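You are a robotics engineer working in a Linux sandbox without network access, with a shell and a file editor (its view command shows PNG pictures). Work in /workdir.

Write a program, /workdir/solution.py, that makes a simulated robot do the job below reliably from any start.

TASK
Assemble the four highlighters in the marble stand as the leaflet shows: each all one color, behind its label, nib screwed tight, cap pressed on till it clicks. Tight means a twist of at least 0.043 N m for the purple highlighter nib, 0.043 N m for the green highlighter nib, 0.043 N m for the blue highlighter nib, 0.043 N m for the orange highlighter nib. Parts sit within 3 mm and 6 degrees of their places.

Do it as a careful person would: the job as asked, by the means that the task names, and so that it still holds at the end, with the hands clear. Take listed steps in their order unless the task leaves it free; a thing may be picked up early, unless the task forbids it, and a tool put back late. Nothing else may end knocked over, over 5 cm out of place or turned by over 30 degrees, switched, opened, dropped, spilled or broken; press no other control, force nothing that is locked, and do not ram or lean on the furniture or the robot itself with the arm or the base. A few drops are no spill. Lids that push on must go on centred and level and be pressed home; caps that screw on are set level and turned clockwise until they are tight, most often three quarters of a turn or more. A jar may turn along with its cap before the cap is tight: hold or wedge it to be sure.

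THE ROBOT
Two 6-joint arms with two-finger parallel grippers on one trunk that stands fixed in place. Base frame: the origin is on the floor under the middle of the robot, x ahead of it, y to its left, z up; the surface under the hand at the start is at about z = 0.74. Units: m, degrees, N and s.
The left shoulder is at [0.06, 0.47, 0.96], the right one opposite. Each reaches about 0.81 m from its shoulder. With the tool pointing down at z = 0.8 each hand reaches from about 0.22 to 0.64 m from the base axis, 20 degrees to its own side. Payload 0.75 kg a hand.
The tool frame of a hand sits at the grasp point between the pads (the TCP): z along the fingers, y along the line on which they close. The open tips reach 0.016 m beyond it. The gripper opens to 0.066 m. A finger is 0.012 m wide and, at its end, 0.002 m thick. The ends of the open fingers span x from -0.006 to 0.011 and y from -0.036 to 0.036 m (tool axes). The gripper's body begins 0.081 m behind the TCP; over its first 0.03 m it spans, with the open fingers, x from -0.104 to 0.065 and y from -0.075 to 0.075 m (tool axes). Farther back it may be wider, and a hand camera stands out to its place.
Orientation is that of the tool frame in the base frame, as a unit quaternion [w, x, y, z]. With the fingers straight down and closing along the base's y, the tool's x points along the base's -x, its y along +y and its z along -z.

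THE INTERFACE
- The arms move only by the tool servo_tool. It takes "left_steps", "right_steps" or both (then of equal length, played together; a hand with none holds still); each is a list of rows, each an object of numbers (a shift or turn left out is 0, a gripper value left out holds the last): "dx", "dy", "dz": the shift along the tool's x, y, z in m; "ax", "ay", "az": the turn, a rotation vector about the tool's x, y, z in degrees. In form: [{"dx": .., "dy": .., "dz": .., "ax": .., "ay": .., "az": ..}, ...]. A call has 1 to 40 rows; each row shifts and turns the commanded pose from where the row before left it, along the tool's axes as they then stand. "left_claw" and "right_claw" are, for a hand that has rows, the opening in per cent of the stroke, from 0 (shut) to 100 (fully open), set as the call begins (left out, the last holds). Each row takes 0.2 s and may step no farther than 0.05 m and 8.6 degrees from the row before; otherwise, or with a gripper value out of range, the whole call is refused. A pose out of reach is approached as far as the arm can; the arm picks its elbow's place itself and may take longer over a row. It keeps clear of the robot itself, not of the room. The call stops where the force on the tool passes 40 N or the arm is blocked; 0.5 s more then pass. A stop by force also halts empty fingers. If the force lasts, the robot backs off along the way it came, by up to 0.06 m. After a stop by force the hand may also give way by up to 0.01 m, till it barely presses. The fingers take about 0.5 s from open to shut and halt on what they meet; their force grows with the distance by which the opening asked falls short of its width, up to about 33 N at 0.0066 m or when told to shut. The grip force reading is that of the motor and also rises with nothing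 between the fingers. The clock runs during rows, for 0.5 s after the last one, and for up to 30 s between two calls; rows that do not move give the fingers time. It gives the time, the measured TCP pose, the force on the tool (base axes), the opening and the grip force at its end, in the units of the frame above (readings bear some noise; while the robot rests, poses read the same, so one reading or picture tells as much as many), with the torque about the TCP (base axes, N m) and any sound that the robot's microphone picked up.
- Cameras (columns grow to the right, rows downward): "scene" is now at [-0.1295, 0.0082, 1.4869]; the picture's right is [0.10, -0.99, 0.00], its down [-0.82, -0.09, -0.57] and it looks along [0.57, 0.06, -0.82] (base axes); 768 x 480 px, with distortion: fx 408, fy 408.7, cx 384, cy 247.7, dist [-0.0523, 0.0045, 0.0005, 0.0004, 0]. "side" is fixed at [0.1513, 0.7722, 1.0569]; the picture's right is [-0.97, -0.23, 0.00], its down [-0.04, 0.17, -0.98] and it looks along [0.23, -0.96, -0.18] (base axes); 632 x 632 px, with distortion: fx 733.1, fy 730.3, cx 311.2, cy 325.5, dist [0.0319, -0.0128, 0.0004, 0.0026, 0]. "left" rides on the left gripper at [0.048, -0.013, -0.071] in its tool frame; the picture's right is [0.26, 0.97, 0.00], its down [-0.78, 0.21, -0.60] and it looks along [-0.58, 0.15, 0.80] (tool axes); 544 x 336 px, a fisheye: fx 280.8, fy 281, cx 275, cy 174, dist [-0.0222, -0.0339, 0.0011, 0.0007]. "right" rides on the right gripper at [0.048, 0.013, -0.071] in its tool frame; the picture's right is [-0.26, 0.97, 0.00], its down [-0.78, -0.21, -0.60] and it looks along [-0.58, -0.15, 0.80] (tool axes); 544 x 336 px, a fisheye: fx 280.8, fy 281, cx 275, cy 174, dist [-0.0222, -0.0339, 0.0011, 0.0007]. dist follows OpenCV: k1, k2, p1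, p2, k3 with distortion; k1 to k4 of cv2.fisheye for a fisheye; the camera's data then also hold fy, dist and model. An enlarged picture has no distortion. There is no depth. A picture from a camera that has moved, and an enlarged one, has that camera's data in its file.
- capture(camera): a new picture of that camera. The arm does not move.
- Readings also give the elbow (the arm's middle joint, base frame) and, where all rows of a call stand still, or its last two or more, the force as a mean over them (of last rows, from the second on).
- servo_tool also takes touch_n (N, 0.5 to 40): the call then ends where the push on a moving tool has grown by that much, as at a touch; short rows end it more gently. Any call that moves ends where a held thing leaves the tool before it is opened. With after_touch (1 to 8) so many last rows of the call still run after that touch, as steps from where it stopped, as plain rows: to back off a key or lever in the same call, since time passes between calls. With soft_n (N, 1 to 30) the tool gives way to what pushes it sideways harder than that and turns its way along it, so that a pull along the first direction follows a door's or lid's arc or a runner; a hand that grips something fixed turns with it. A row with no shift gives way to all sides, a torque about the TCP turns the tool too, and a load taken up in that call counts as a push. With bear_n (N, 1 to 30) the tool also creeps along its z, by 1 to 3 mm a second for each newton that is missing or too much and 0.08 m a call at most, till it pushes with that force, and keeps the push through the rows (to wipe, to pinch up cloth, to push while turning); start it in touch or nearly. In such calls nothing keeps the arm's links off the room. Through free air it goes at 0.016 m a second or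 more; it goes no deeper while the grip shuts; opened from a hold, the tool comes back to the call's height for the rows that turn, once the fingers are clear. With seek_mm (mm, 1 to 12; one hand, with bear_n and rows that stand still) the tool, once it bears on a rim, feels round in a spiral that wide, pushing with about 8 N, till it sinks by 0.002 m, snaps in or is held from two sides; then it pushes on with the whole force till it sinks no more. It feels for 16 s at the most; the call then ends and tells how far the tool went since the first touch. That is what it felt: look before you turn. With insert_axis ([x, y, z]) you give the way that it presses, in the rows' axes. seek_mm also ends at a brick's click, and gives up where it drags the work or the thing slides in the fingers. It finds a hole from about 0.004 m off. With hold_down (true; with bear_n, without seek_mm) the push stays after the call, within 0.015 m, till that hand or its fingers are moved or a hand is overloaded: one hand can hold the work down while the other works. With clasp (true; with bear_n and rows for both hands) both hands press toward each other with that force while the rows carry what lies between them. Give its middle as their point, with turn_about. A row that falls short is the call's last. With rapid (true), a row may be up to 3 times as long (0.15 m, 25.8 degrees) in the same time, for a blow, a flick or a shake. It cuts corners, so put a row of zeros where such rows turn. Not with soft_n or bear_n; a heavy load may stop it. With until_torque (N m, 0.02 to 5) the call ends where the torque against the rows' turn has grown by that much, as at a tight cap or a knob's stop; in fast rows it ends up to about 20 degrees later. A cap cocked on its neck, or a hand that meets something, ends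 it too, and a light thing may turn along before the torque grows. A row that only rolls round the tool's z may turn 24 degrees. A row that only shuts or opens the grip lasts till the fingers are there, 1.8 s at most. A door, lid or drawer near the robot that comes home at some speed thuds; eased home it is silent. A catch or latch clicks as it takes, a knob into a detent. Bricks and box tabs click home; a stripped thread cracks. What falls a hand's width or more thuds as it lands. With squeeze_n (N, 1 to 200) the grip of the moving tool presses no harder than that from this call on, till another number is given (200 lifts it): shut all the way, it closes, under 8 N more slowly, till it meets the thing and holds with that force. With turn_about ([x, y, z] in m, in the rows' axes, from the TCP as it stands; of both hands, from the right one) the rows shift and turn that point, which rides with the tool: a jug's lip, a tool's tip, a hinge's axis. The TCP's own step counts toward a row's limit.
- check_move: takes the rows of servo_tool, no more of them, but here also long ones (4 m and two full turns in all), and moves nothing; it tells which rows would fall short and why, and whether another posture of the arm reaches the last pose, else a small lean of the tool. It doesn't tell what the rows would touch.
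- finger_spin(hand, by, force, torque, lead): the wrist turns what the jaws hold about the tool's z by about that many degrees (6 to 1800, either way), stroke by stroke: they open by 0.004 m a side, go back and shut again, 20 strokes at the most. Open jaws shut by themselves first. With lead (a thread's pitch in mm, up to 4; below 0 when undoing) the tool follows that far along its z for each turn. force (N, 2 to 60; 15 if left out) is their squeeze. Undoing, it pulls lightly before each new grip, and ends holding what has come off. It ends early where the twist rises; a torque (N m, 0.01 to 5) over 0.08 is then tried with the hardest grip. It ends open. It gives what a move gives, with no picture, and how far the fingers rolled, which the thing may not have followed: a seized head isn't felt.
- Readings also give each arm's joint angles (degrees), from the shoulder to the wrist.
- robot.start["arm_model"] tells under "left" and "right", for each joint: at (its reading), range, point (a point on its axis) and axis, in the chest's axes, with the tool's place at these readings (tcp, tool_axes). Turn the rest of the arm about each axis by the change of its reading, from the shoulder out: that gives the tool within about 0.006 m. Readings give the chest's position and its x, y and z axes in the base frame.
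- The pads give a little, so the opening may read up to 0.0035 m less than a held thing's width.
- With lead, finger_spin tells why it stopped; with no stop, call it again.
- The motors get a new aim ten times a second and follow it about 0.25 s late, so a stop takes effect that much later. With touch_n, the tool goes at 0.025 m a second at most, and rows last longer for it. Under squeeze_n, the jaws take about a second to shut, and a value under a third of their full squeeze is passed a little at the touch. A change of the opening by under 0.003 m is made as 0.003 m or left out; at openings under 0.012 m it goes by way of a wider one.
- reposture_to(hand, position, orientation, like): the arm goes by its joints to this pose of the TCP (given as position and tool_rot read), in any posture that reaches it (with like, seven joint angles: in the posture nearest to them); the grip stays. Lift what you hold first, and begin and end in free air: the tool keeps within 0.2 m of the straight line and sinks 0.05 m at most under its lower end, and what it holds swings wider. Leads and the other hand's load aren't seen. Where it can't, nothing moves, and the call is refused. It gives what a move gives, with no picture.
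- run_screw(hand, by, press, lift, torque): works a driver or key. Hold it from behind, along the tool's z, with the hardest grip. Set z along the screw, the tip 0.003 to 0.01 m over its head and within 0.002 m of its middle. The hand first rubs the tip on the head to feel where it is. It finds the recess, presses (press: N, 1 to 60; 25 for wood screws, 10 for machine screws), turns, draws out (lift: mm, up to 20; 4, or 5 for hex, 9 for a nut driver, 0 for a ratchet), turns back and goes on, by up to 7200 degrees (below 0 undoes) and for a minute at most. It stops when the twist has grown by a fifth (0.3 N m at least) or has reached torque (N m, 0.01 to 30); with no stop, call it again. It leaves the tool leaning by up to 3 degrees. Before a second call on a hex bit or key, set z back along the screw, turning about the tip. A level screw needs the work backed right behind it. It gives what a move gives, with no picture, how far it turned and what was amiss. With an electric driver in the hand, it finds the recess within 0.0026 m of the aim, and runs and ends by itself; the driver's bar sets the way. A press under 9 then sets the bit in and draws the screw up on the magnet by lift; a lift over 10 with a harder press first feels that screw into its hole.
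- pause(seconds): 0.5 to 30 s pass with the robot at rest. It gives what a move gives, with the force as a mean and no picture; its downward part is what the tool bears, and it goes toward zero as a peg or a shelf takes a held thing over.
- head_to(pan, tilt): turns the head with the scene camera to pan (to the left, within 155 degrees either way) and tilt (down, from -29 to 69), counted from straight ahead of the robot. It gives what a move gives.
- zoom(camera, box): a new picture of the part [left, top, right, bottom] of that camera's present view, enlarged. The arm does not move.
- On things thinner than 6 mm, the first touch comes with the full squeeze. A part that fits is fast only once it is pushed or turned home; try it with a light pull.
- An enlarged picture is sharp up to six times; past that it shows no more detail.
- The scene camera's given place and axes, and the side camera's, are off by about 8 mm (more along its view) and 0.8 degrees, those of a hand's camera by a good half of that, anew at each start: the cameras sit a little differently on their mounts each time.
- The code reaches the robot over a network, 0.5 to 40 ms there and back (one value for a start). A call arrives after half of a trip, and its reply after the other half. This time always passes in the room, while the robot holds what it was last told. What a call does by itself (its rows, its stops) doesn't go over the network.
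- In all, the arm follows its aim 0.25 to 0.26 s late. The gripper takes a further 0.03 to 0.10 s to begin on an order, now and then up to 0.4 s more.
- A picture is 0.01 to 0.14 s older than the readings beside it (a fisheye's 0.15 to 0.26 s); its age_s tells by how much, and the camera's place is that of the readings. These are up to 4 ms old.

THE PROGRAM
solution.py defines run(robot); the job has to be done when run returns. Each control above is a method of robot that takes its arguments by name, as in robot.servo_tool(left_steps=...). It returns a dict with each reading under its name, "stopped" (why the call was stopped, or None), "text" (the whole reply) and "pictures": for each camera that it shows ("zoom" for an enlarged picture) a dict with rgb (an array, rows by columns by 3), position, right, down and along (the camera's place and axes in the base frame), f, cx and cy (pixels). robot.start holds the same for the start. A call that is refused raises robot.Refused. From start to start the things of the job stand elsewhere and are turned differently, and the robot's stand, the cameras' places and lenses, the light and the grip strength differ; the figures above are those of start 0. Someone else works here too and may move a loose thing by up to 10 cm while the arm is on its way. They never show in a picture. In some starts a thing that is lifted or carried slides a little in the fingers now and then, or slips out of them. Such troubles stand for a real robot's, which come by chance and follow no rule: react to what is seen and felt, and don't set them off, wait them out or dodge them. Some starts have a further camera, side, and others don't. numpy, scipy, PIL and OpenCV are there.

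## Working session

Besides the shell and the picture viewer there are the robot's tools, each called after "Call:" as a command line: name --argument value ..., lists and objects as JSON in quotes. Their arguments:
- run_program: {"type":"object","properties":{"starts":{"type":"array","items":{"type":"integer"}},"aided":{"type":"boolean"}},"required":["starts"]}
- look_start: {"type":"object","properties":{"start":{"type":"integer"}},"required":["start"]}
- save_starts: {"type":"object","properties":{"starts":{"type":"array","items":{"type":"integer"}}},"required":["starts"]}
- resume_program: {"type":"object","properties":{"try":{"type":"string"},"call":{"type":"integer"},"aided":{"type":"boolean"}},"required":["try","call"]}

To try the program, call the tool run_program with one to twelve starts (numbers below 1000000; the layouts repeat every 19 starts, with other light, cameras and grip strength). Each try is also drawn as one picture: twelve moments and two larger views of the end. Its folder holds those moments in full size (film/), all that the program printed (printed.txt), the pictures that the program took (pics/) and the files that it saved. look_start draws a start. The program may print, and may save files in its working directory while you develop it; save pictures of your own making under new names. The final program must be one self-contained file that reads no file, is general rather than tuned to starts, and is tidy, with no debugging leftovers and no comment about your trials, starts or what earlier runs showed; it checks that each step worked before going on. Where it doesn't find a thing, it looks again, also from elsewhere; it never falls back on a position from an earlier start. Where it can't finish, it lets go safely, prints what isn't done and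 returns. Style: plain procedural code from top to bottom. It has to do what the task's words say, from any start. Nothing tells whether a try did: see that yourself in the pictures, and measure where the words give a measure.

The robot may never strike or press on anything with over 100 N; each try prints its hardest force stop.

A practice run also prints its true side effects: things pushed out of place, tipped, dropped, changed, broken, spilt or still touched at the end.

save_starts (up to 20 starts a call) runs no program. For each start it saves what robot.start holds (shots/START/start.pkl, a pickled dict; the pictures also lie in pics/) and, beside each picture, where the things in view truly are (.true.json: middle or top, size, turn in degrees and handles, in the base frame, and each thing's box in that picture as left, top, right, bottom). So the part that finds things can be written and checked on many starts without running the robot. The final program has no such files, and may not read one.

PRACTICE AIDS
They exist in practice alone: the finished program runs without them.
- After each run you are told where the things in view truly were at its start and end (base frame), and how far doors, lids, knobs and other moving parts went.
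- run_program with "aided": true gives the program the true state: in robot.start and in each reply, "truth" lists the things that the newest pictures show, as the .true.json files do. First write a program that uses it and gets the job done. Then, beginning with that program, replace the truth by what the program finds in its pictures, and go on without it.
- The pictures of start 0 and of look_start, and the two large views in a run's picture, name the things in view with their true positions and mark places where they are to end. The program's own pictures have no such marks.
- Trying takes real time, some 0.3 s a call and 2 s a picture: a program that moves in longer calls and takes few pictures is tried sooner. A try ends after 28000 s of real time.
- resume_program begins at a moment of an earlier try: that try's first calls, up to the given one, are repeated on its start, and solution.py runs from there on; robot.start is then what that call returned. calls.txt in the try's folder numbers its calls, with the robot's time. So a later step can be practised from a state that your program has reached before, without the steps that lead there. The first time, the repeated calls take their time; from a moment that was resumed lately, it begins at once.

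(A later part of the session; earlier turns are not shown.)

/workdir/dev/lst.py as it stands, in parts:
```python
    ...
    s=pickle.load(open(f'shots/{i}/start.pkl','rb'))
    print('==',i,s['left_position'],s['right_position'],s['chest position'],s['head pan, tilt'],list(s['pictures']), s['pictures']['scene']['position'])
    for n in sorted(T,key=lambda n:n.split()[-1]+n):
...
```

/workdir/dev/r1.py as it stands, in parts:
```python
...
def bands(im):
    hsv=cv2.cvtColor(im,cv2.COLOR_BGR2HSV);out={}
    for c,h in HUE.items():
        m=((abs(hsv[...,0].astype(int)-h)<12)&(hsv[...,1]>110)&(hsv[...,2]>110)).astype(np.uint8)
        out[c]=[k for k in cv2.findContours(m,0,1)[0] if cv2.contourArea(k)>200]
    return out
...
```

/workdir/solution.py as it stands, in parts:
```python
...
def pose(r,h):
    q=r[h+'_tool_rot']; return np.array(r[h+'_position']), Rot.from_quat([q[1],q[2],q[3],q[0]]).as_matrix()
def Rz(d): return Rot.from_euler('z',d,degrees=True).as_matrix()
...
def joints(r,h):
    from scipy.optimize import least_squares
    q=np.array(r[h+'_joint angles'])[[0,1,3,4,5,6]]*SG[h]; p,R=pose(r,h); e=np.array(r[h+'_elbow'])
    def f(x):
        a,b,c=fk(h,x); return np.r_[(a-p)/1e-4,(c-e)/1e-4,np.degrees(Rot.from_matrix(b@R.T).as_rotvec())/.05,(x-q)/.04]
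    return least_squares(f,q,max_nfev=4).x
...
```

```bash
cd /workdir; mkdir -p src; cat > src/10_core.py <<'E'
from types import SimpleNamespace

import cv2
import numpy as np
from scipy.ndimage import gaussian_filter1d
from scipy.optimize import least_squares
from scipy.spatial import ConvexHull
from scipy.spatial.transform import Rotation

MM = 0.001
UP = np.array([0.0, 0.0, 1.0])
HANDS = ("left", "right")
OTHER = {"left": "right", "right": "left"}
SIDE = {"left": 1.0, "right": -1.0}

S = SimpleNamespace()  # all that the program knows about the robot and the table


class Trouble(Exception):
    """A step did not work out; the caller looks again and retries."""


# ---------------------------------------------------------------- geometry

def unit(v):
    return v / np.maximum(np.linalg.norm(v, axis=-1, keepdims=True), 1e-12)


def wrap(degrees):
    return (degrees + 180.0) % 360.0 - 180.0


def shift(*xyz):
    xyz = np.asarray(xyz[0] if len(xyz) == 1 else xyz, float)
    pose = np.tile(np.eye(4), xyz.shape[:-1] + (1, 1))
    pose[..., :3, 3] = xyz
    return pose


def turn(axis, degrees):
    angle = np.radians(np.asarray(degrees, float))
    i, j = {"x": (1, 2), "y": (2, 0), "z": (0, 1)}[axis]
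    pose = np.tile(np.eye(4), angle.shape + (1, 1))
    pose[..., i, i] = pose[..., j, j] = np.cos(angle)
    pose[..., j, i] = np.sin(angle)
    pose[..., i, j] = -np.sin(angle)
    return pose


def twist(six):
    """The pose made of a shift in m and a rotation vector in radians."""
    pose = shift(six[:3])
    pose[:3, :3] = cv2.Rodrigues(np.array(six[3:6], float))[0]
    return pose


def untwist(pose):
    return np.r_[pose[:3, 3], Rotation.from_matrix(pose[:3, :3]).as_rotvec()]


def inv(pose):
    return np.linalg.inv(pose)


def apply(pose, points):
    return np.asarray(points) @ np.swapaxes(pose[..., :3, :3], -1, -2) + (pose[:3, 3] if pose.ndim == 2 else pose[..., None, :3, 3])


def heading(v):
    return np.degrees(np.arctan2(v[..., 1], v[..., 0]))


def angle_between(a, b):
    return np.degrees(np.arccos(np.clip((unit(a) * unit(b)).sum(-1), -1, 1)))


def pointing(azimuth, tilt):
    """Tool orientation: fingers down, then swung out by tilt toward the azimuth, closing level."""
    return turn("z", azimuth) @ turn("y", 180.0 - np.asarray(tilt, float))


def blend(a, b, share):
    step = untwist(inv(a) @ b)
    return a @ twist(step * share)


# ---------------------------------------------------------------- the arms

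SHOULDER = {hand: np.array([0.06, 0.47 * SIDE[hand], 0.96]) for hand in HANDS}
JOINT_SIGN = {"left": np.array([-1, 1, 1, -1, 1, -1.0]), "right": np.ones(6)}
UPPER_ARM = np.array([0.05955, 0.0, 0.3])
FOREARM = 0.3
WRIST_TO_TCP = 0.1997
JOINT_LOW = np.array([-170, -95, 36, -150, 14, -165.0])
JOINT_HIGH = np.array([170, 67, 165, 150, 120, 165.0])
STROKE = 0.0661


def elbow_pose(hand, q):
    return shift(SHOULDER[hand]) @ turn("z", q[..., 0]) @ turn("y", q[..., 1]) @ shift(UPPER_ARM)


def forward(hand, q):
    wrist = elbow_pose(hand, q) @ turn("y", q[..., 2]) @ shift(0, 0, FOREARM)
    return wrist @ turn("z", q[..., 3]) @ turn("y", q[..., 4]) @ turn("z", q[..., 5]) @ shift(0, 0, WRIST_TO_TCP)


def inverse(hand, pose):
    wrist = pose[..., :3, 3] - WRIST_TO_TCP * pose[..., :3, 2] - SHOULDER[hand]
    upper = np.linalg.norm(UPPER_ARM)
    crook = np.arctan2(UPPER_ARM[0], UPPER_ARM[2])
    bend = np.arccos(np.clip(((wrist ** 2).sum(-1) - upper ** 2 - FOREARM ** 2) / (2 * upper * FOREARM), -1, 1))
    lean = np.arctan2(np.hypot(wrist[..., 0], wrist[..., 1]), wrist[..., 2])
    lean = lean - np.arctan2(FOREARM * np.sin(bend), upper + FOREARM * np.cos(bend))
    rest = turn("y", -np.degrees(lean + bend)) @ turn("z", -heading(wrist)) @ pose
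    return np.degrees(np.stack([np.radians(heading(wrist)), lean - crook, bend + crook,
                                np.arctan2(rest[..., 1, 2], rest[..., 0, 2]),
                                np.arccos(np.clip(rest[..., 2, 2], -1, 1)),
                                np.arctan2(rest[..., 2, 1], -rest[..., 2, 0])], -1))


def slack(hand, pose):
    """Degrees left to the nearest joint limit, stretched elbow or straight wrist; below 0 is out of reach."""
    q = inverse(hand, pose) - S.offset[hand]
    return np.minimum(q - JOINT_LOW, JOINT_HIGH - q).min(-1)


def read_pose(hand):
    w, x, y, z = S.reading[hand + "_tool_rot"]
    pose = shift(S.reading[hand + "_position"])
    pose[:3, :3] = Rotation.from_quat([x, y, z, w]).as_matrix()
    return pose


def read_joints(hand):
    """The joint readings, sharpened with the finer readings of the elbow and the tool."""
    q = np.delete(S.reading[hand + "_joint angles"], 2) * JOINT_SIGN[hand]
    tried = q + np.vstack([np.zeros(6), 0.01 * np.eye(6)])
    tool = forward(hand, tried) - read_pose(hand)
    elbow = elbow_pose(hand, tried)[:, :3, 3] - S.reading[hand + "_elbow"]
    miss = np.c_[tool[:, :3, 3] / 1e-4, elbow / 1e-4, tool[:, :3, :3].reshape(7, 9) / 0.0015, (tried - q) / 0.04]
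    return q - np.linalg.lstsq((miss[1:] - miss[0]).T / 0.01, miss[0], rcond=None)[0]


def tool(hand):
    """Where the tool truly is."""
    return forward(hand, read_joints(hand) + S.offset[hand])


def opening(hand):
    return S.reading[hand + "_width"]


def call(name, **arguments):
    try:
        reply = getattr(S.robot, name)(**arguments)
    except S.robot.Refused as refusal:
        raise Trouble(f"{name} was refused: {refusal}")
    if "left_position" in reply:
        S.reading = reply
    return reply
E
cat > src/20_move.py <<'E'


# ---------------------------------------------------------------- moving

def lead(hand, q, way):
    """How far a joint's command has to run ahead of the joint, against friction and weight, to move it that way."""
    load = np.linalg.norm(forward(hand, q)[..., :2, 3] - SHOULDER[hand][:2], axis=-1)[..., None] / 0.6
    scale = np.where(np.arange(6) == 1, load, 1.0)
    return scale * S.sag[hand] + way * scale * S.friction[hand]


def send(commands, **options):
    """Plays commanded poses, one a row, for one hand or both."""
    count = max(len(poses) for poses in commands.values())
    for first in range(0, count, 40):
        steps = {}
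        for hand, poses in commands.items():
            rows = steps[hand + "_steps"] = []
            for i in range(first, min(first + 40, count)):
                pose = poses[min(i, len(poses) - 1)]
                step = untwist(inv(S.command[hand]) @ pose)
                rows.append(dict(zip(("dx", "dy", "dz", "ax", "ay", "az"), np.r_[step[:3], np.degrees(step[3:])].tolist())))
                S.command[hand] = pose
        reply = call("servo_tool", **steps, **options)
        if reply["stopped"]:
            break
    return reply


def commands_for(hand, joints):
    """Commanded poses that take the arm through these true joint angles."""
    joints = np.asarray(joints) - S.offset[hand]
    at, ways = read_joints(hand), []
    for q in joints:
        moving = abs(q - at) > 0.04
        S.way[hand] = np.where(moving, np.sign(q - at), S.way[hand])
        at = np.where(moving, q, at)
        ways.append(S.way[hand])
    poses, last = [], S.command[hand]
    for pose in forward(hand, joints + lead(hand, joints, np.array(ways))):
        step = untwist(inv(last) @ pose)
        parts = int(max(np.linalg.norm(step[:3]) / 0.048, np.degrees(np.linalg.norm(step[3:])) / 8.3)) + 1
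        poses += [blend(last, pose, (i + 1) / parts) for i in range(parts)]
        last = pose
    return poses


def joint_line(hand, start, end):
    a, b = inverse(hand, start), inverse(hand, end)
    fine = forward(hand, np.linspace(a, b, 21))
    length = np.linalg.norm(np.diff(fine[:, :3, 3], axis=0), axis=1).max() * 20
    swing = angle_between(np.swapaxes(fine[1:, :3, :3], 1, 2), np.swapaxes(fine[:-1, :3, :3], 1, 2)).max() * 20
    count = int(max(length / 0.035, swing / 6.5, abs(b - a).max() / 8)) + 1
    return a + (b - a) * np.r_[np.arange(1, count) / count, 1 - 0.3 / count, 1][:, None]


def straight_line(hand, start, end, step):
    move = untwist(inv(start) @ end)
    count = int(max(np.linalg.norm(move[:3]) / step, np.degrees(np.linalg.norm(move[3:])) / 5)) + 1
    return inverse(hand, np.array([blend(start, end, (i + 1) / count) for i in range(count)]))


def swing_to(goals):
    """Takes one hand or both to poses through free air, joint by joint."""
    reply = send({hand: commands_for(hand, joint_line(hand, tool(hand), pose)) for hand, pose in goals.items()})
    return reply


def glide(hand, pose, step=0.012, **options):
    return send({hand: commands_for(hand, straight_line(hand, tool(hand), pose, step))}, **options)


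def set_jaws(hand, width, rows=2, **options):
    return send({hand: [S.command[hand]] * rows}, **{hand + "_claw": float(np.clip(100 * width / STROKE, 0, 100))}, **options)


def park_pose(hand):
    return shift(0.30, 0.44 * SIDE[hand], 1.02) @ pointing(-8 * SIDE[hand], 0)


def begin(robot):
    S.robot, S.reading = robot, robot.start
    S.offset = {hand: np.zeros(6) for hand in HANDS}
    S.mount = {hand: np.eye(4) for hand in HANDS}
    S.way = {hand: np.zeros(6) for hand in HANDS}
    S.sag = {hand: np.array([0, -0.85, -0.05, 0, -0.4, 0]) for hand in HANDS}
    S.friction = {hand: np.array([0.15, 1.15, 0.45, 0.3, 0.2, 0.1]) for hand in HANDS}
    S.command = {hand: read_pose(hand) for hand in HANDS}
    S.lens = {name: robot.start["pictures"][name] for name in HANDS + ("scene",)}
    S.seat = {hand: inv(read_pose(hand)) @ camera_pose(S.lens[hand]) for hand in HANDS}
    S.scene_error = np.eye(4)
E
cat > src/30_cam.py <<'E'


# ---------------------------------------------------------------- pictures

HUES = {"purple": 272.0, "green": 130.0, "blue": 208.0, "orange": 26.0}


def camera_pose(picture):
    pose = shift(picture["position"])
    pose[:3, :3] = Rotation.from_matrix(np.array([picture["right"], picture["down"], picture["along"]]).T).as_matrix()
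    return pose


def true_camera(view):
    if view.camera == "scene":
        return view.given @ S.scene_error
    return forward(view.camera, view.joints + S.offset[view.camera]) @ inv(forward(view.camera, view.joints)) @ view.given @ S.mount[view.camera]


def camera_now(camera):
    if camera == "scene":
        return camera_pose(S.lens["scene"]) @ S.scene_error
    return tool(camera) @ S.seat[camera] @ S.mount[camera]


def raw_pixels(camera, points):
    """Where points show in the camera's plain, distorted picture."""
    lens = S.lens[camera]
    local = apply(inv(camera_now(camera)), points)
    off_axis = np.arctan2(np.linalg.norm(local[:, :2], axis=1), local[:, 2])
    radius = off_axis if lens.get("model") == "fisheye" else np.tan(np.minimum(off_axis, 1.0))
    k = lens.get("dist", (0, 0))
    bent = np.minimum(radius, 1.2)
    radius = radius * (1 + k[0] * bent ** 2 + k[1] * bent ** 4)
    return unit(local[:, :2]) * radius[:, None] * lens["f"] + [lens["cx"], lens["cy"]]


def look(camera, points, margin=10):
    """An enlarged picture that holds the points."""
    height, width = S.lens[camera]["rgb"].shape[:2]
    pixels = raw_pixels(camera, np.asarray(points))
    middle = (pixels.min(0) + pixels.max(0)) / 2
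    half = np.maximum(np.ptp(pixels, axis=0) / 2 + margin, np.array([width, height]) / 12)
    low = np.clip(middle - half, 0, [width - 24, height - 24])
    high = np.clip(middle + half, low + 24, [width, height])
    picture = call("zoom", camera=camera, box=[int(v) for v in (*low, *high)])["pictures"]["zoom"]
    view = SimpleNamespace(camera=camera, given=camera_pose(picture), f=picture["f"], maps={},
                           centre=np.array([picture["cx"], picture["cy"]]), rgb=np.asarray(picture["rgb"], np.float32),
                           joints=read_joints(camera) if camera in HANDS else None)
    view.pose = true_camera(view)
    return view


def project(view, points, pose=None):
    local = apply(inv(view.pose if pose is None else pose), points)
    return local[..., :2] / np.maximum(local[..., 2:], 0.005) * view.f + view.centre


def on_level(view, pixels, height):
    rays = np.c_[(pixels - view.centre) / view.f, np.ones(len(pixels))] @ view.pose[:3, :3].T
    return view.pose[:3, 3] + rays * ((height - view.pose[2, 3]) / np.minimum(rays[:, 2:], -1e-6))


def likeness(view, colour):
    """For each pixel, from 0 to 1, how well it fits one of the four colours, black or white."""
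    if colour not in view.maps:
        if "hsv" not in view.maps:
            view.maps["hsv"] = cv2.cvtColor(cv2.GaussianBlur(view.rgb, (0, 0), 0.8) / 255, cv2.COLOR_RGB2HSV)
        hue, saturation, value = np.moveaxis(view.maps["hsv"], -1, 0)
        if colour == "black":
            match = np.clip((0.30 - value) / 0.12, 0, 1) * np.clip((0.075 - saturation * value) / 0.04, 0, 1)
        elif colour == "white":
            match = np.clip((value - 0.3) / 0.15, 0, 1) * np.clip((0.3 - saturation) / 0.12, 0, 1)
        else:
            match = np.clip((28 - abs(wrap(hue - HUES[colour]))) / 12, 0, 1) * np.clip((saturation - 0.3) / 0.2, 0, 1)
            match *= np.clip(saturation * value / 0.08 - 0.5, 0, 1)
        view.maps[colour] = match.astype(np.float32)
    return view.maps[colour]


def sample(image, pixels):
    pixels = np.asarray(pixels, np.float32)
    flat = pixels.reshape(-1, pixels.shape[-2], 2)
    values = cv2.remap(image, flat, None, cv2.INTER_LINEAR, borderMode=cv2.BORDER_REPLICATE)
    return values.reshape(pixels.shape[:-1] + image.shape[2:])


def in_picture(view, pixels, margin=4):
    return ((pixels > margin) & (pixels < np.array(view.rgb.shape[1::-1]) - 1 - margin)).all(-1)


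def find_edges(view, colour, pixels, normals, reach):
    """Along each normal, the place where the colour ends, and whether there is one."""
    offsets = np.arange(-reach - 4, reach + 4.01, 0.5)
    lines = pixels[:, None] + normals[:, None] * offsets[:, None]
    drop = -5 * gaussian_filter1d(sample(likeness(view, colour), lines), 2, axis=1, order=1)
    slope = np.linalg.norm(gaussian_filter1d(sample(view.rgb, lines), 1.5, axis=1, order=1), axis=2)
    drop[:, :8] = drop[:, -8:] = -1
    each = np.arange(len(pixels))
    rough = np.argmax(drop * (1 - 0.3 * (offsets / reach) ** 2), 1)
    near = rough[:, None] + np.arange(-4, 5)
    peak = near[each, np.argmax(slope[each[:, None], near], 1)]
    before, top, after = (slope[each, peak + i] for i in (-1, 0, 1))
    offset = offsets[peak] + 0.5 * np.clip(0.5 * (before - after) / np.minimum(before - 2 * top + after, -1e-9), -1, 1)
    found = pixels + normals * offset[:, None]
    return found, (drop[each, rough] > 0.35) & in_picture(view, found)
E
cat > src/40_cal.py <<'E'


# ---------------------------------------------------------------- the stand, and calibrating on its labels

TABLE_Z = 0.74
STAND_SIZE = np.array([0.216, 0.080, 0.036])
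SLOT_X = 0.052 * (np.arange(4) - 1.5)
SOCKET_Y = 0.015
BAND_Y, BAND_HALF = -0.0102, np.array([0.022, 0.0072])
CORNERS = np.array([[-1, -1], [1, -1], [1, 1], [-1, 1.0]])


def band_points(slot, grow=0.0):
    """Points round the colour band of a label and their outward directions, in the frame of the stand's top."""
    across = [(t, s, 0, s) for t in np.linspace(-0.9, 0.9, 14) for s in (-1, 1)]
    ends = [(s, t, s, 0) for t in np.linspace(-0.7, 0.7, 6) for s in (-1, 1)]
    table = np.array(across + ends, float)
    flat = table[:, :2] * BAND_HALF + table[:, 2:] * grow + [SLOT_X[slot], BAND_Y]
    return np.c_[flat, np.zeros(len(flat))], np.c_[table[:, 2:], np.zeros(len(flat))]


def band_corners(stand):
    return apply(stand, [[x * 0.102, BAND_Y + y * 0.01, 0] for x, y in CORNERS])


def band_contrast(view, poses, slot, colour):
    inside, outside = (sample(likeness(view, colour), project(view, apply(poses, band_points(slot, grow)[0]))).mean(-1)
                       for grow in (-3 * MM, 3 * MM))
    return inside - outside


def find_stand(view):
    """The stand's rough pose and its labels' colours, from the row of four colour bands."""
    guesses = []
    for colour in HUES:
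        for outline in cv2.findContours((likeness(view, colour) > 0.5).astype(np.uint8), cv2.RETR_EXTERNAL, cv2.CHAIN_APPROX_NONE)[0]:
            flat = on_level(view, outline[:, 0].astype(float), TABLE_Z + STAND_SIZE[2])[:, :2] / MM
            middle, (a, b), angle = cv2.minAreaRect(flat.astype(np.float32))
            if 36 < max(a, b) < 52 and 9 < min(a, b) < 20:
                for yaw in angle + (90 if b > a else 0) + np.r_[-6:7:1.5, 174:187:1.5]:
                    band = shift(middle[0] * MM, middle[1] * MM, TABLE_Z + STAND_SIZE[2]) @ turn("z", yaw)
                    guesses += [band @ shift(-x, -BAND_Y, 0) for x in SLOT_X]
    if not guesses:
        raise Trouble("the stand's labels are not in view")
    guesses = np.array(guesses)
    contrast = np.array([[band_contrast(view, guesses, slot, colour) for colour in HUES] for slot in range(4)])
    marble = sample(likeness(view, "white"), project(view, apply(guesses, [[x, 0.034, 0] for x in np.linspace(-0.1, 0.1, 20)])))
    best = np.argmax(contrast.max(1).sum(0) + 0.5 * marble.mean(-1))
    colours = [list(HUES)[i] for i in contrast[:, :, best].argmax(1)]
    if len(set(colours)) < 4 or contrast[:, :, best].max(1).sum() < 2.2:
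        raise Trouble("the stand's labels are not clear")
    return guesses[best], colours


def band_edges(view, stand, search):
    """Finds the label edges in one picture, up to `search` degrees off; gives stand points, pixels and normals."""
    distance = np.linalg.norm(stand[:3, 3] - view.pose[:3, 3])
    steps = np.arange(-np.radians(search) * distance, np.radians(search) * distance, 2 * MM)
    across = unit(np.cross(stand[:3, 3] - view.pose[:3, 3], UP))
    axes = np.array([across, unit(np.cross(stand[:3, 3] - view.pose[:3, 3], across))])
    poses = shift(np.stack(np.meshgrid(steps, steps), -1).reshape(-1, 2) @ axes) @ stand
    stand = poses[np.argmax(sum(band_contrast(view, poses, slot, colour) for slot, colour in enumerate(S.labels)))]
    for reach in (14, 12, 8, 5, 3, 3):
        seen = []
        for slot, colour in enumerate(S.labels):
            points, outward = band_points(slot)
            pixels = project(view, apply(stand, points))
            along = unit(project(view, apply(stand, points + np.cross(UP, outward) * 1e-4)) - pixels)
            normals = along[:, ::-1] * [-1, 1]
            found, good = find_edges(view, colour, pixels, normals, reach)
            good &= sample(likeness(view, "white"), found + 3 * normals) > 0.5
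            seen.append((points[good], found[good], normals[good]))
        points, found, normals = (np.concatenate(column) for column in zip(*seen))
        if len(points) < 60:
            return None
        miss = lambda x: np.r_[((project(view, apply(stand @ twist(x), points)) - found) * normals).sum(1), x[3:] * reach * 2]
        fit = least_squares(miss, np.zeros(6), loss="soft_l1", f_scale=reach / 10, x_scale=[0.2] * 3 + [1] * 3, max_nfev=12)
        stand = stand @ twist(fit.x)
    good = abs(fit.fun[:-3]) < 0.6
    return (points[good], found[good], normals[good]) if good.sum() > 60 else None


def viewing_poses(hand):
    """Tool poses with well-mixed wrist angles, from which the hand's camera sees the labels."""
    labels = S.stand[:3, 3]
    toward = heading(labels - SHOULDER[hand])
    poses = []
    for azimuth, tilt, roll in ((0, 5, 0), (35, 8, 25), (40, 30, 0), (15, 45, -25), (-25, 42, 20), (-45, 25, 0), (-50, 5, -15), (-5, 22, 0)):
        tools = []
        for distance in np.arange(0.14, 0.45, 0.015):
            for off_axis in (14, 18, 22):
                frame = pointing(toward + azimuth * SIDE[hand], tilt) @ turn("z", roll * SIDE[hand])
                sight = (frame @ turn("y", -off_axis))[:3, 2]
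                tools.append(shift(labels - sight * distance - (frame @ S.seat[hand])[:3, 3]) @ frame)
        tools = np.array(tools)
        lowest = np.minimum(tools[:, 2, 3], (tools @ S.seat[hand])[:, 2, 3])
        usable = (slack(hand, tools) > 3) & (lowest > TABLE_Z + 0.15) & (tools[:, 0, 3] < labels[0] + 0.03) & (tools[:, 0, 3] > 0.27)
        if usable.any():
            poses.append(tools[np.argmax(usable)])
    return poses


def solve_calibration(sightings):
    """Joint offsets, camera seats and the stand's place that together explain all the label edges."""
    rough = S.stand
    spread = np.r_[np.tile(np.r_[0.5, 0.5, 0.5, 2, 2, 2, [4 * MM] * 3, [0.008] * 3], 2), [8 * MM] * 3, [0.014] * 3, 0.05, 0.05, 0.01, 0.1]

    def misses(x):
        x = x * spread
        for i, hand in enumerate(HANDS):
            S.offset[hand], S.mount[hand] = x[12 * i:12 * i + 6], twist(x[12 * i + 6:12 * i + 12])
        S.scene_error = twist(x[24:30])
        S.stand = rough @ shift(x[30:33]) @ turn("z", np.degrees(x[33]))
        return [((project(view, apply(S.stand, points), true_camera(view)) - found) * normals).sum(1) / view.f
                for view, (points, found, normals) in sightings]

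    weights = []
    for view, (points, found, normals) in sightings:
        local = apply(inv(view.pose) @ rough, points)
        jitter = np.array([((project(view, apply(twist(e), local), np.eye(4)) - project(view, local, np.eye(4))) * normals).sum(1) / view.f
                           for e in np.diag([0.25 * MM] * 3 + [0.001] * 3)]).T
        basis, sizes, _ = np.linalg.svd(jitter * (view.camera in HANDS) + jitter * 1e-3, full_matrices=False)
        weights.append(basis.T / np.hypot(sizes, 0.3 / view.f)[:, None])
    weighted = lambda x: np.concatenate([w @ m for w, m in zip(weights, misses(x))] + [x])
    fit = least_squares(weighted, np.zeros(len(spread)), max_nfev=15)
    fit = least_squares(weighted, fit.x, loss="soft_l1", f_scale=2.0, max_nfev=15)
    return np.linalg.norm(weighted(fit.x)[:6 * len(sightings)].reshape(-1, 6), axis=1)


def table_corners():
    return np.array([[x, y, TABLE_Z + z] for x, z in ((0.23, 0), (0.68, 0.05)) for y in (-0.40, 0.42)])


def calibrate():
    swing_to({hand: park_pose(hand) for hand in HANDS})
    call("head_to", pan=0, tilt=50)
    S.lens["scene"] = call("capture", camera="scene")["pictures"]["scene"]
    S.stand, S.labels = find_stand(look("scene", table_corners()))
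    view = look("scene", band_corners(S.stand))
    sightings = [(view, band_edges(view, S.stand, 0.5))]
    for hand in HANDS:
        for pose in viewing_poses(hand):
            swing_to({hand: pose})
            view = look(hand, band_corners(S.stand), margin=28)
            sightings.append((view, band_edges(view, S.stand, 7)))
        swing_to({hand: park_pose(hand)})
    sightings = [s for s in sightings if s[1]]
    misfit = solve_calibration(sightings)
    log("calibration", len(sightings), misfit.round(1), S.offset, [untwist(S.mount[h]) for h in HANDS], untwist(S.stand), untwist(S.scene_error))
E
cat > dev/trace.py <<'E'


# ---- development tracing
import pickle as _pk, time as _time, atexit as _ae
np.set_printoptions(precision=4, suppress=True, linewidth=220)
_out = open("log.txt", "w"); _T = dict(calls=[], views=[], keep={}); _t0 = _time.time(); _n = [0]
def log(*a):
    print("[%d %.0fs]" % (_n[0], S.reading["clock"]), *a, file=_out, flush=True)
_call0, _look0 = call, look
def call(name, **k):
    _n[0] += 1
    r = _call0(name, **k)
    if "left_position" in r:
        extra = [l for l in r["text"].split("\n") if l.split(":")[0] not in r and "allow a turn" not in l]
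        if extra or r["stopped"]: log("TEXT", name, r["stopped"], extra)
        _T["calls"].append((_n[0], name, k, {a: b for a, b in r.items() if a not in ("pictures", "text", "truth")}, dict(S.command), dict(S.way)))
    if "truth" in r: _T["truth"] = r["truth"]
    return r
def look(camera, points, *a, **k):
    v = _look0(camera, points, *a, **k); v.n = _n[0]
    _T["views"].append({**{a: b for a, b in vars(v).items() if a not in ("maps", "rgb")}, "widths": {h: opening(h) for h in HANDS}, "tools": {h: tool(h) for h in HANDS}})
    return v
def state():
    return {a: b for a, b in vars(S).items() if a not in ("robot", "reading", "lens")} | {"lens": {n: {**l, "rgb": np.zeros(l["rgb"].shape[:2] + (0,))} for n, l in S.lens.items()}}
def dump():
    _T["state"] = state()
    _pk.dump(_T, open("trace.pkl", "wb")); log("real time", round(_time.time() - _t0))
def run(robot):
    try: main(robot)
    finally: dump()
E
cat > dev/build.sh <<'E'
#!/bin/bash
# usage: build.sh experiment.py
cd /workdir; cat src/[1-8]*.py dev/trace.py "$1" > solution.py; python3 -m py_compile solution.py
E
chmod +x dev/build.sh
cat > dev/e1.py <<'E'
def main(robot):
    begin(robot); calibrate()
    T={t['name']:np.array(t['centre']) for t in robot.start['truth']}
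    def view(hand,name,az,tilt,dist,r,hh,off=18):
        c=T[name]; F=pointing(az,tilt); s=(F@turn('y',-off))[:3,2]
        P=shift(c-s*dist-(F@S.seat[hand])[:3,3])@F
        log(name,P[:3,3],slack(hand,P)); swing_to({hand:P})
        v=look(hand,[c+[x*r,y*r,z*hh] for x,y in CORNERS for z in(-1,1)],5); _T['keep'].setdefault(name,[]).append(v.n)
    for az in(-10,30): view('left','orange highlighter barrel',az-40,30,.17,.012,.045)
    view('left','blue ink cartridge',-40,30,.17,.006,.04);view('left','blue ink cartridge',-10,10,.17,.006,.04)
    swing_to({'left':park_pose('left')})
    for az,t in((0,25),(45,30)):
        view('right','orange highlighter nib',az,t,.17,.01,.022)
        view('right','blue barrel cap',az,t,.17,.012,.025)
    view('right','green highlighter nib',60,20,.17,.02,.01)
    P=shift(.42,-.12,.95)@pointing(0,0)
    swing_to({'right':P,'left':shift(.36,.10,1.0)@pointing(-75,50)})
    for az in(0,90,-90):
        swing_to({'right':P@turn('z',-az)})
        pts=apply(tool('right'),[[x,y,z] for x in(-.11,.07) for y in(-.08,.08) for z in(-.2,.02)])
        _T['keep'].setdefault('hand',[]).append(look('scene',pts).n); _T['keep']['hand'].append(look('left',pts).n)
        pts=apply(tool('right'),[[x,y,z] for x in(-.02,.02) for y in(-.04,.04) for z in(-.07,.02)])
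        _T['keep']['hand'].append(look('left',pts).n)
E
dev/build.sh dev/e1.py
```

```text
(no output)
```

Call:
run_program --starts '[0]' --aided true

```text
start 0: the program ran to its end; ended at 93 s after 63 calls; force stops 0; side effects: none; picture: runs/009_start0/film.png
truly, at the start (base frame, m): marble desk stand middle [0.507, -0.034, 0.758], turned -101.0 degrees; purple highlighter barrel middle [0.335, -0.151, 0.783], turned 5.0 degrees; purple ink cartridge middle [0.384, 0.018, 0.782], turned -90.0 degrees; green highlighter barrel middle [0.506, 0.211, 0.783], turned -115.0 degrees; green ink cartridge middle [0.384, -0.066, 0.782], turned -90.0 degrees; blue highlighter barrel middle [0.524, 0.107, 0.783], turned 180.0 degrees; blue ink cartridge middle [0.385, 0.06, 0.782], turned -90.0 degrees; orange highlighter barrel middle [0.346, 0.162, 0.783], turned -140.0 degrees; orange ink cartridge middle [0.384, -0.024, 0.782], turned -90.0 degrees; purple highlighter nib middle [0.457, -0.187, 0.761], turned -85.0 degrees; purple barrel cap middle [0.581, -0.304, 0.764], turned -99.0 degrees; green highlighter nib middle [0.407, -0.22, 0.749], turned -67.0 degrees; green barrel cap middle [0.302, -0.271, 0.764], turned -105.0 degrees; blue highlighter nib middle [0.397, -0.135, 0.761], turned -108.0 degrees; blue barrel cap middle [0.404, -0.304, 0.764], turned -53.0 degrees; orange highlighter nib middle [0.461, -0.257, 0.761], turned -91.0 degrees
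truly, at the end (base frame, m): marble desk stand middle [0.507, -0.034, 0.758], turned -101.0 degrees; purple highlighter barrel middle [0.335, -0.151, 0.783], turned 5.0 degrees; purple ink cartridge middle [0.384, 0.018, 0.782], turned -90.0 degrees; green highlighter barrel middle [0.506, 0.211, 0.783], turned -115.0 degrees; green ink cartridge middle [0.384, -0.066, 0.782], turned -90.0 degrees; blue highlighter barrel middle [0.524, 0.107, 0.783], turned 180.0 degrees; blue ink cartridge middle [0.385, 0.06, 0.782], turned -90.0 degrees; orange highlighter barrel middle [0.346, 0.162, 0.783], turned -140.0 degrees; orange ink cartridge middle [0.384, -0.024, 0.782], turned -90.0 degrees; purple highlighter nib middle [0.457, -0.187, 0.761], turned -85.0 degrees; purple barrel cap middle [0.581, -0.304, 0.764], turned -99.0 degrees; green highlighter nib middle [0.407, -0.22, 0.749], turned -67.0 degrees; green barrel cap middle [0.302, -0.271, 0.764], turned -105.0 degrees; blue highlighter nib middle [0.397, -0.135, 0.761], turned -108.0 degrees; blue barrel cap middle [0.404, -0.304, 0.764], turned -53.0 degrees; orange highlighter nib middle [0.461, -0.257, 0.761], turned -91.0 degrees
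```

```bash
cd /workdir; cat runs/009_start0/log.txt; ls runs/009_start0/pics | tail -8 | tr '\n' ' '; cat > dev/off.py <<'E'
# offline helpers: load the sources and a run's trace
import sys,glob,pickle,json,os
for _f in sorted(glob.glob('/workdir/src/[1-8]*.py')): exec(compile(open(_f).read(),_f,'exec'))
sys.path.insert(0,'/workdir/dev')
np.set_printoptions(precision=4, suppress=True, linewidth=220)
def log(*a): print(*a)
def load(run):
    global TR,RUN,VIEWS
    RUN='/workdir/runs/'+run; TR=pickle.load(open(RUN+'/trace.pkl','rb'))
    for k,v in TR['state'].items(): setattr(S,k,v)
    VIEWS={v['n']:v for v in TR['views']}
def getview(n):
    v=SimpleNamespace(**VIEWS[n],maps={})
    v.rgb=cv2.imread(RUN+'/pics/%03d_zoom.png'%(n+1))[...,::-1].astype(np.float32); v.pose=true_camera(v); return v
def bgr(v): return np.ascontiguousarray(v.rgb[...,::-1]).astype(np.uint8)
def sheet(ims,cols,h=400,name='a'):
    ims=[cv2.resize(i,(int(i.shape[1]*h/i.shape[0]),h),interpolation=cv2.INTER_AREA if i.shape[0]>h else cv2.INTER_CUBIC) for i in ims]
    rows=[np.hstack(ims[i:i+cols]) for i in range(0,len(ims),cols)];w=max(r.shape[1] for r in rows)
    cv2.imwrite('/workdir/view/%s.png'%name,np.vstack([np.pad(r,((0,0),(0,w-r.shape[1]),(0,0))) for r in rows]))
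E
python3 - <<'E'
exec(open('/workdir/dev/off.py').read())
load('009_start0'); print(TR['keep'])
sheet([bgr(getview(n)) for n in TR['keep']['hand']],3,430)
E
```

```text
[31 50s] calibration 13 [ 0.2 11.4 10.5  5.8 12.1  6.6  8.7  3.9  3.9  2.6  7.7  4.6  8.8] {'left': array([ 0.2166, -0.5077,  0.2774,  1.051 ,  0.4262,  2.8559]), 'right': array([-0.2286, -0.0628, -0.294 ,  0.651 , -0.8047, -3.0987])} [array([-0.0052, -0.0064,  0.0028, -0.0007, -0.002 ,  0.0023]), array([-0.0029, -0.0032, -0.0003, -0.0041,  0.002 , -0.0007])] [ 0.5099 -0.0322  0.7735 -0.     -0.     -1.7576] [-0.0022  0.0058  0.0003 -0.0011 -0.0067 -0.0108]
[31 50s] orange highlighter barrel [0.3241 0.2084 0.8595] -2.14148631380532
[33 54s] orange highlighter barrel [0.2994 0.1835 0.8595] 18.60621974349297
[35 58s] blue ink cartridge [0.3554 0.1019 0.8585] 6.619458246696631
[37 60s] blue ink cartridge [0.3671 0.0764 0.8708] 36.74002236720677
[40 66s] orange highlighter nib [ 0.4183 -0.2705  0.8419] 14.342114563053904
[42 69s] blue barrel cap [ 0.3613 -0.3175  0.8449] 10.1110330527004
[44 70s] orange highlighter nib [ 0.4355 -0.3016  0.8379] 5.483889100178182
[46 74s] blue barrel cap [ 0.3785 -0.3486  0.8409] 5.791041335260665
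[48 76s] green highlighter nib [ 0.401  -0.2575  0.8333] 16.212455053889098
[63 93s] real time 86
069_zoom.json 069_zoom.png 072_zoom.json 072_zoom.png 073_zoom.json 073_zoom.png 074_zoom.json 074_zoom.png {'orange highlighter barrel': [33, 35], 'blue ink cartridge': [37, 39], 'orange highlighter nib': [42, 46], 'blue barrel cap': [44, 48], 'green highlighter nib': [50], 'hand': [53, 54, 55, 57, 58, 59, 61, 62, 63]}[ WARN:0@0.876] global loadsave.cpp:275 findDecoder imread_('/workdir/runs/009_start0/pics/054_zoom.png'): can't open/read file: check file path/integrity
Traceback (most recent call last):
  File "<stdin>", line 3, in <module>
  File "<string>", line 14, in getview
TypeError: 'NoneType' object is not subscriptable
```

View /workdir/view/a.png

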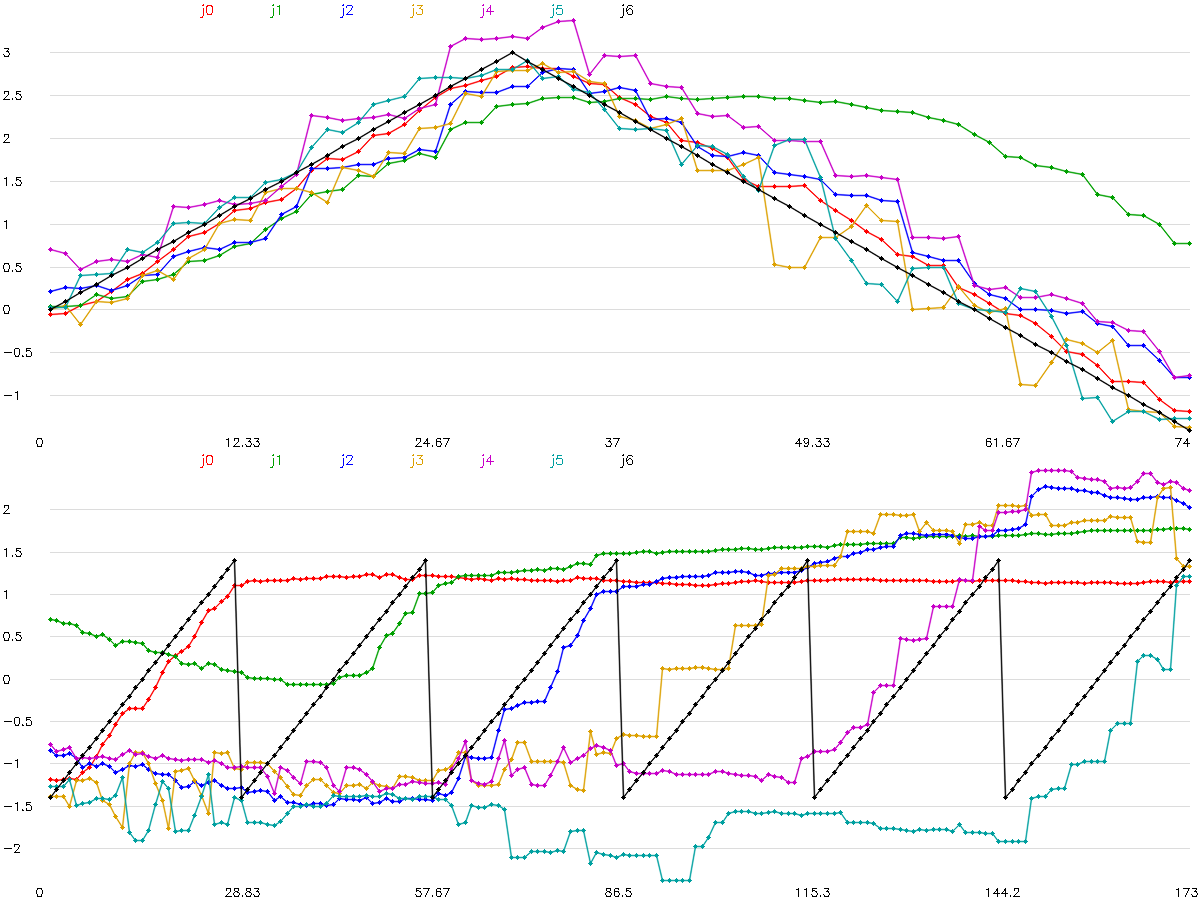

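```bash
cd /workdir; python3 - <<'E'
s=open('dev/off.py').read()
s=s.replace("    VIEWS={v['n']:v for v in TR['views']}","    VIEWS={v['n']:v for v in TR['views']}\n    global FILES\n    fs=sorted(glob.glob(RUN+'/pics/*_zoom.png'),key=lambda f:int(os.path.basename(f).split('_')[0]));FILES=dict(zip(list(VIEWS)[::-1],fs[::-1]))\n    if len(fs)!=len(VIEWS): print('pictures',len(fs),'views',len(VIEWS))")
s=s.replace("cv2.imread(RUN+'/pics/%03d_zoom.png'%(n+1))","cv2.imread(FILES[n])")
open('dev/off.py','w').write(s)
E
python3 - <<'E'
exec(open('/workdir/dev/off.py').read())
load('009_start0')
sheet([bgr(getview(n)) for n in TR['keep']['hand']],3,400)
last=None
for n,name,k,r,cmd,way in TR['calls']:
    if name!='servo_tool': continue
    S.reading=r
    for h in HANDS:
        if h+'_steps' in k: print(n,h[0],len(k[h+'_steps']),round(r['clock']-(last or 0),1),read_joints(h).round(0),(inverse(h,cmd[h])-read_joints(h)).round(2),way[h].astype(int))
    last=r['clock']
E
```

```text
1 l 15 3.6 [ -6. -22. 120.  -1.  81.   2.] [-0.63 -0.61 -0.08  0.96  0.07 -0.73] [ 1 -1  1  0 -1  1]
1 r 15 3.6 [  7. -22. 120.   1.  81.  -1.] [ 0.34 -0.78  0.11 -0.59  0.05  0.31] [-1 -1  1  0 -1 -1]
6 l 20 6.0 [-59.  47.  54.  26.  61. -59.] [-0.27  0.42 -0.04  0.4  -0.39 -0.5 ] [-1  1 -1  1 -1 -1]
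8 l 8 2.2 [-58.  23. 103.  58.  20. -99.] [ 0.09 -1.38  0.24  0.42 -0.36 -0.33] [ 1 -1  1  1 -1 -1]
10 l 25 5.9 [-34.  32.  84. -45.  37.  90.] [ 0.12  0.76 -0.36 -0.02 -0.05  0.11] [ 1  1 -1 -1  1  1]
12 l 7 2.0 [-33.  52.  39. -22.  76.  63.] [ 0.18  0.53 -0.18  0.43  0.2  -0.06] [ 1  1 -1  1  1 -1]
14 l 8 2.3 [-46.  50.  46.  -3.  62.   9.] [-0.33 -2.41  0.91  0.61 -0.49 -0.65] [-1 -1  1  1 -1 -1]
16 l 18 4.2 [ -6. -21. 119.  -1.  82.   2.] [-0.68 -1.22  0.68  1.2   0.13 -1.11] [ 1 -1  1  1  1 -1]
17 r 16 3.8 [42. 49. 43. -0. 83. -2.] [ 0.23  0.54 -0.64 -0.08 -0.22  0.08] [ 1  1 -1 -1  1 -1]
19 r 3 1.2 [45. 50. 40. -5. 83. 12.] [ 0.09  0.25 -0.06  0.   -0.16  0.11] [ 1  1 -1 -1  1  1]
21 r 8 2.3 [ 55.  34.  77. -29.  53.  66.] [ 0.3  -2.12  0.85 -0.38 -0.61  0.66] [ 1 -1  1 -1 -1  1]
23 r 8 2.2 [ 54.  15. 117. -74.  19. 117.] [-0.   -1.52  0.35  0.95 -0.42 -0.78] [-1 -1  1 -1 -1  1]
25 r 29 6.5 [  27.   23.  100.   52.   33. -100.] [-0.35  0.67 -0.5   0.48  0.34 -0.63] [-1  1 -1  1  1 -1]
27 r 7 2.1 [ 31.  43.  57.  22.  66. -64.] [ 0.13  0.49 -0.57  0.    0.35  0.07] [ 1  1 -1 -1  1  1]
29 r 8 2.2 [ 41.  35.  73.   3.  50. -10.] [ 0.05 -1.94  0.54  0.09 -0.64  0.1 ] [ 1 -1  1 -1 -1  1]
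31 r 16 3.9 [  7. -22. 120.   1.  81.  -2.] [ 0.29 -0.64  0.2  -0.81  0.57  0.87] [-1 -1  1 -1  1  1]
32 l 11 3.8 [-43.   2. 136. -20.  12.  22.] [-0.45  1.17  0.27  1.68 -0.55 -1.63] [-1  1  1 -1 -1  1]
34 l 16 3.8 [-62.   7. 129.  46.  32. -92.] [-0.23  1.18 -0.63  0.13  0.32 -0.36] [-1  1 -1  1  1 -1]
36 l 9 2.4 [-55.  17. 113.  19.  20. -35.] [ 0.38  1.12 -0.7  -0.71 -0.28  0.9 ] [ 1  1 -1 -1 -1  1]
38 l 7 1.9 [-55.  30.  84.   7.  58. -51.] [-0.21  0.93 -0.64  0.09  0.15 -0.59] [-1  1 -1 -1  1 -1]
40 l 16 3.8 [ -6. -21. 120.  -2.  81.  -1.] [-0.83 -0.48 -0.06  0.85  0.43 -1.06] [ 1 -1  1 -1  1  1]
41 r 11 2.7 [ 36.  13. 122. -33.  28.  66.] [ 0.23  0.61  0.41 -0.34 -0.31  0.43] [ 1  1  1 -1 -1  1]
43 r 4 1.4 [ 35.   3. 138. -39.  23.  72.] [-0.25 -1.03  0.46  0.34  0.03 -0.36] [-1 -1  1 -1 -1  1]
45 r 19 4.3 [ 18.  13. 127.  45.  19. -65.] [-0.3   0.55 -0.21 -0.08 -0.48 -0.24] [-1  1 -1  1 -1 -1]
47 r 4 1.4 [ 12.   3. 141.  58.  20. -83.] [-0.43 -0.91  0.64 -0.02 -0.09 -0.35] [-1 -1  1  1  1 -1]
49 r 6 1.8 [ 27.  14. 121.  22.  30. -49.] [ 0.3   0.64 -0.48 -0.69  0.35  0.84] [ 1  1 -1 -1  1  1]
51 l 18 4.1 [-40.   2. 113. -56.  32.  71.] [-0.36  1.1  -0.53  0.09 -0.45 -0.25] [-1  1 -1 -1 -1  1]
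51 r 18 4.1 [44. 30. 67. -1. 83. 47.] [ 0.08  0.67 -0.66  0.12  0.29  0.17] [ 1  1 -1 -1  1  1]
52 r 2 1.0 [44. 31. 66. -0. 84. 47.] [-0.19  0.27 -0.03  0.08 -0.13  0.17] [-1  1 -1  1  1  1]
56 r 15 3.6 [ 44.  31.  67.  -1.  83. -43.] [-0.11  0.25  0.2   0.07  0.07 -0.24] [-1  1  1 -1  1 -1]
60 r 29 6.4 [ 45.  31.  67.  -1.  83. 137.] [-0.01  0.17 -0.24  0.24  0.28  0.06] [ 1  1 -1  1  1  1]
```

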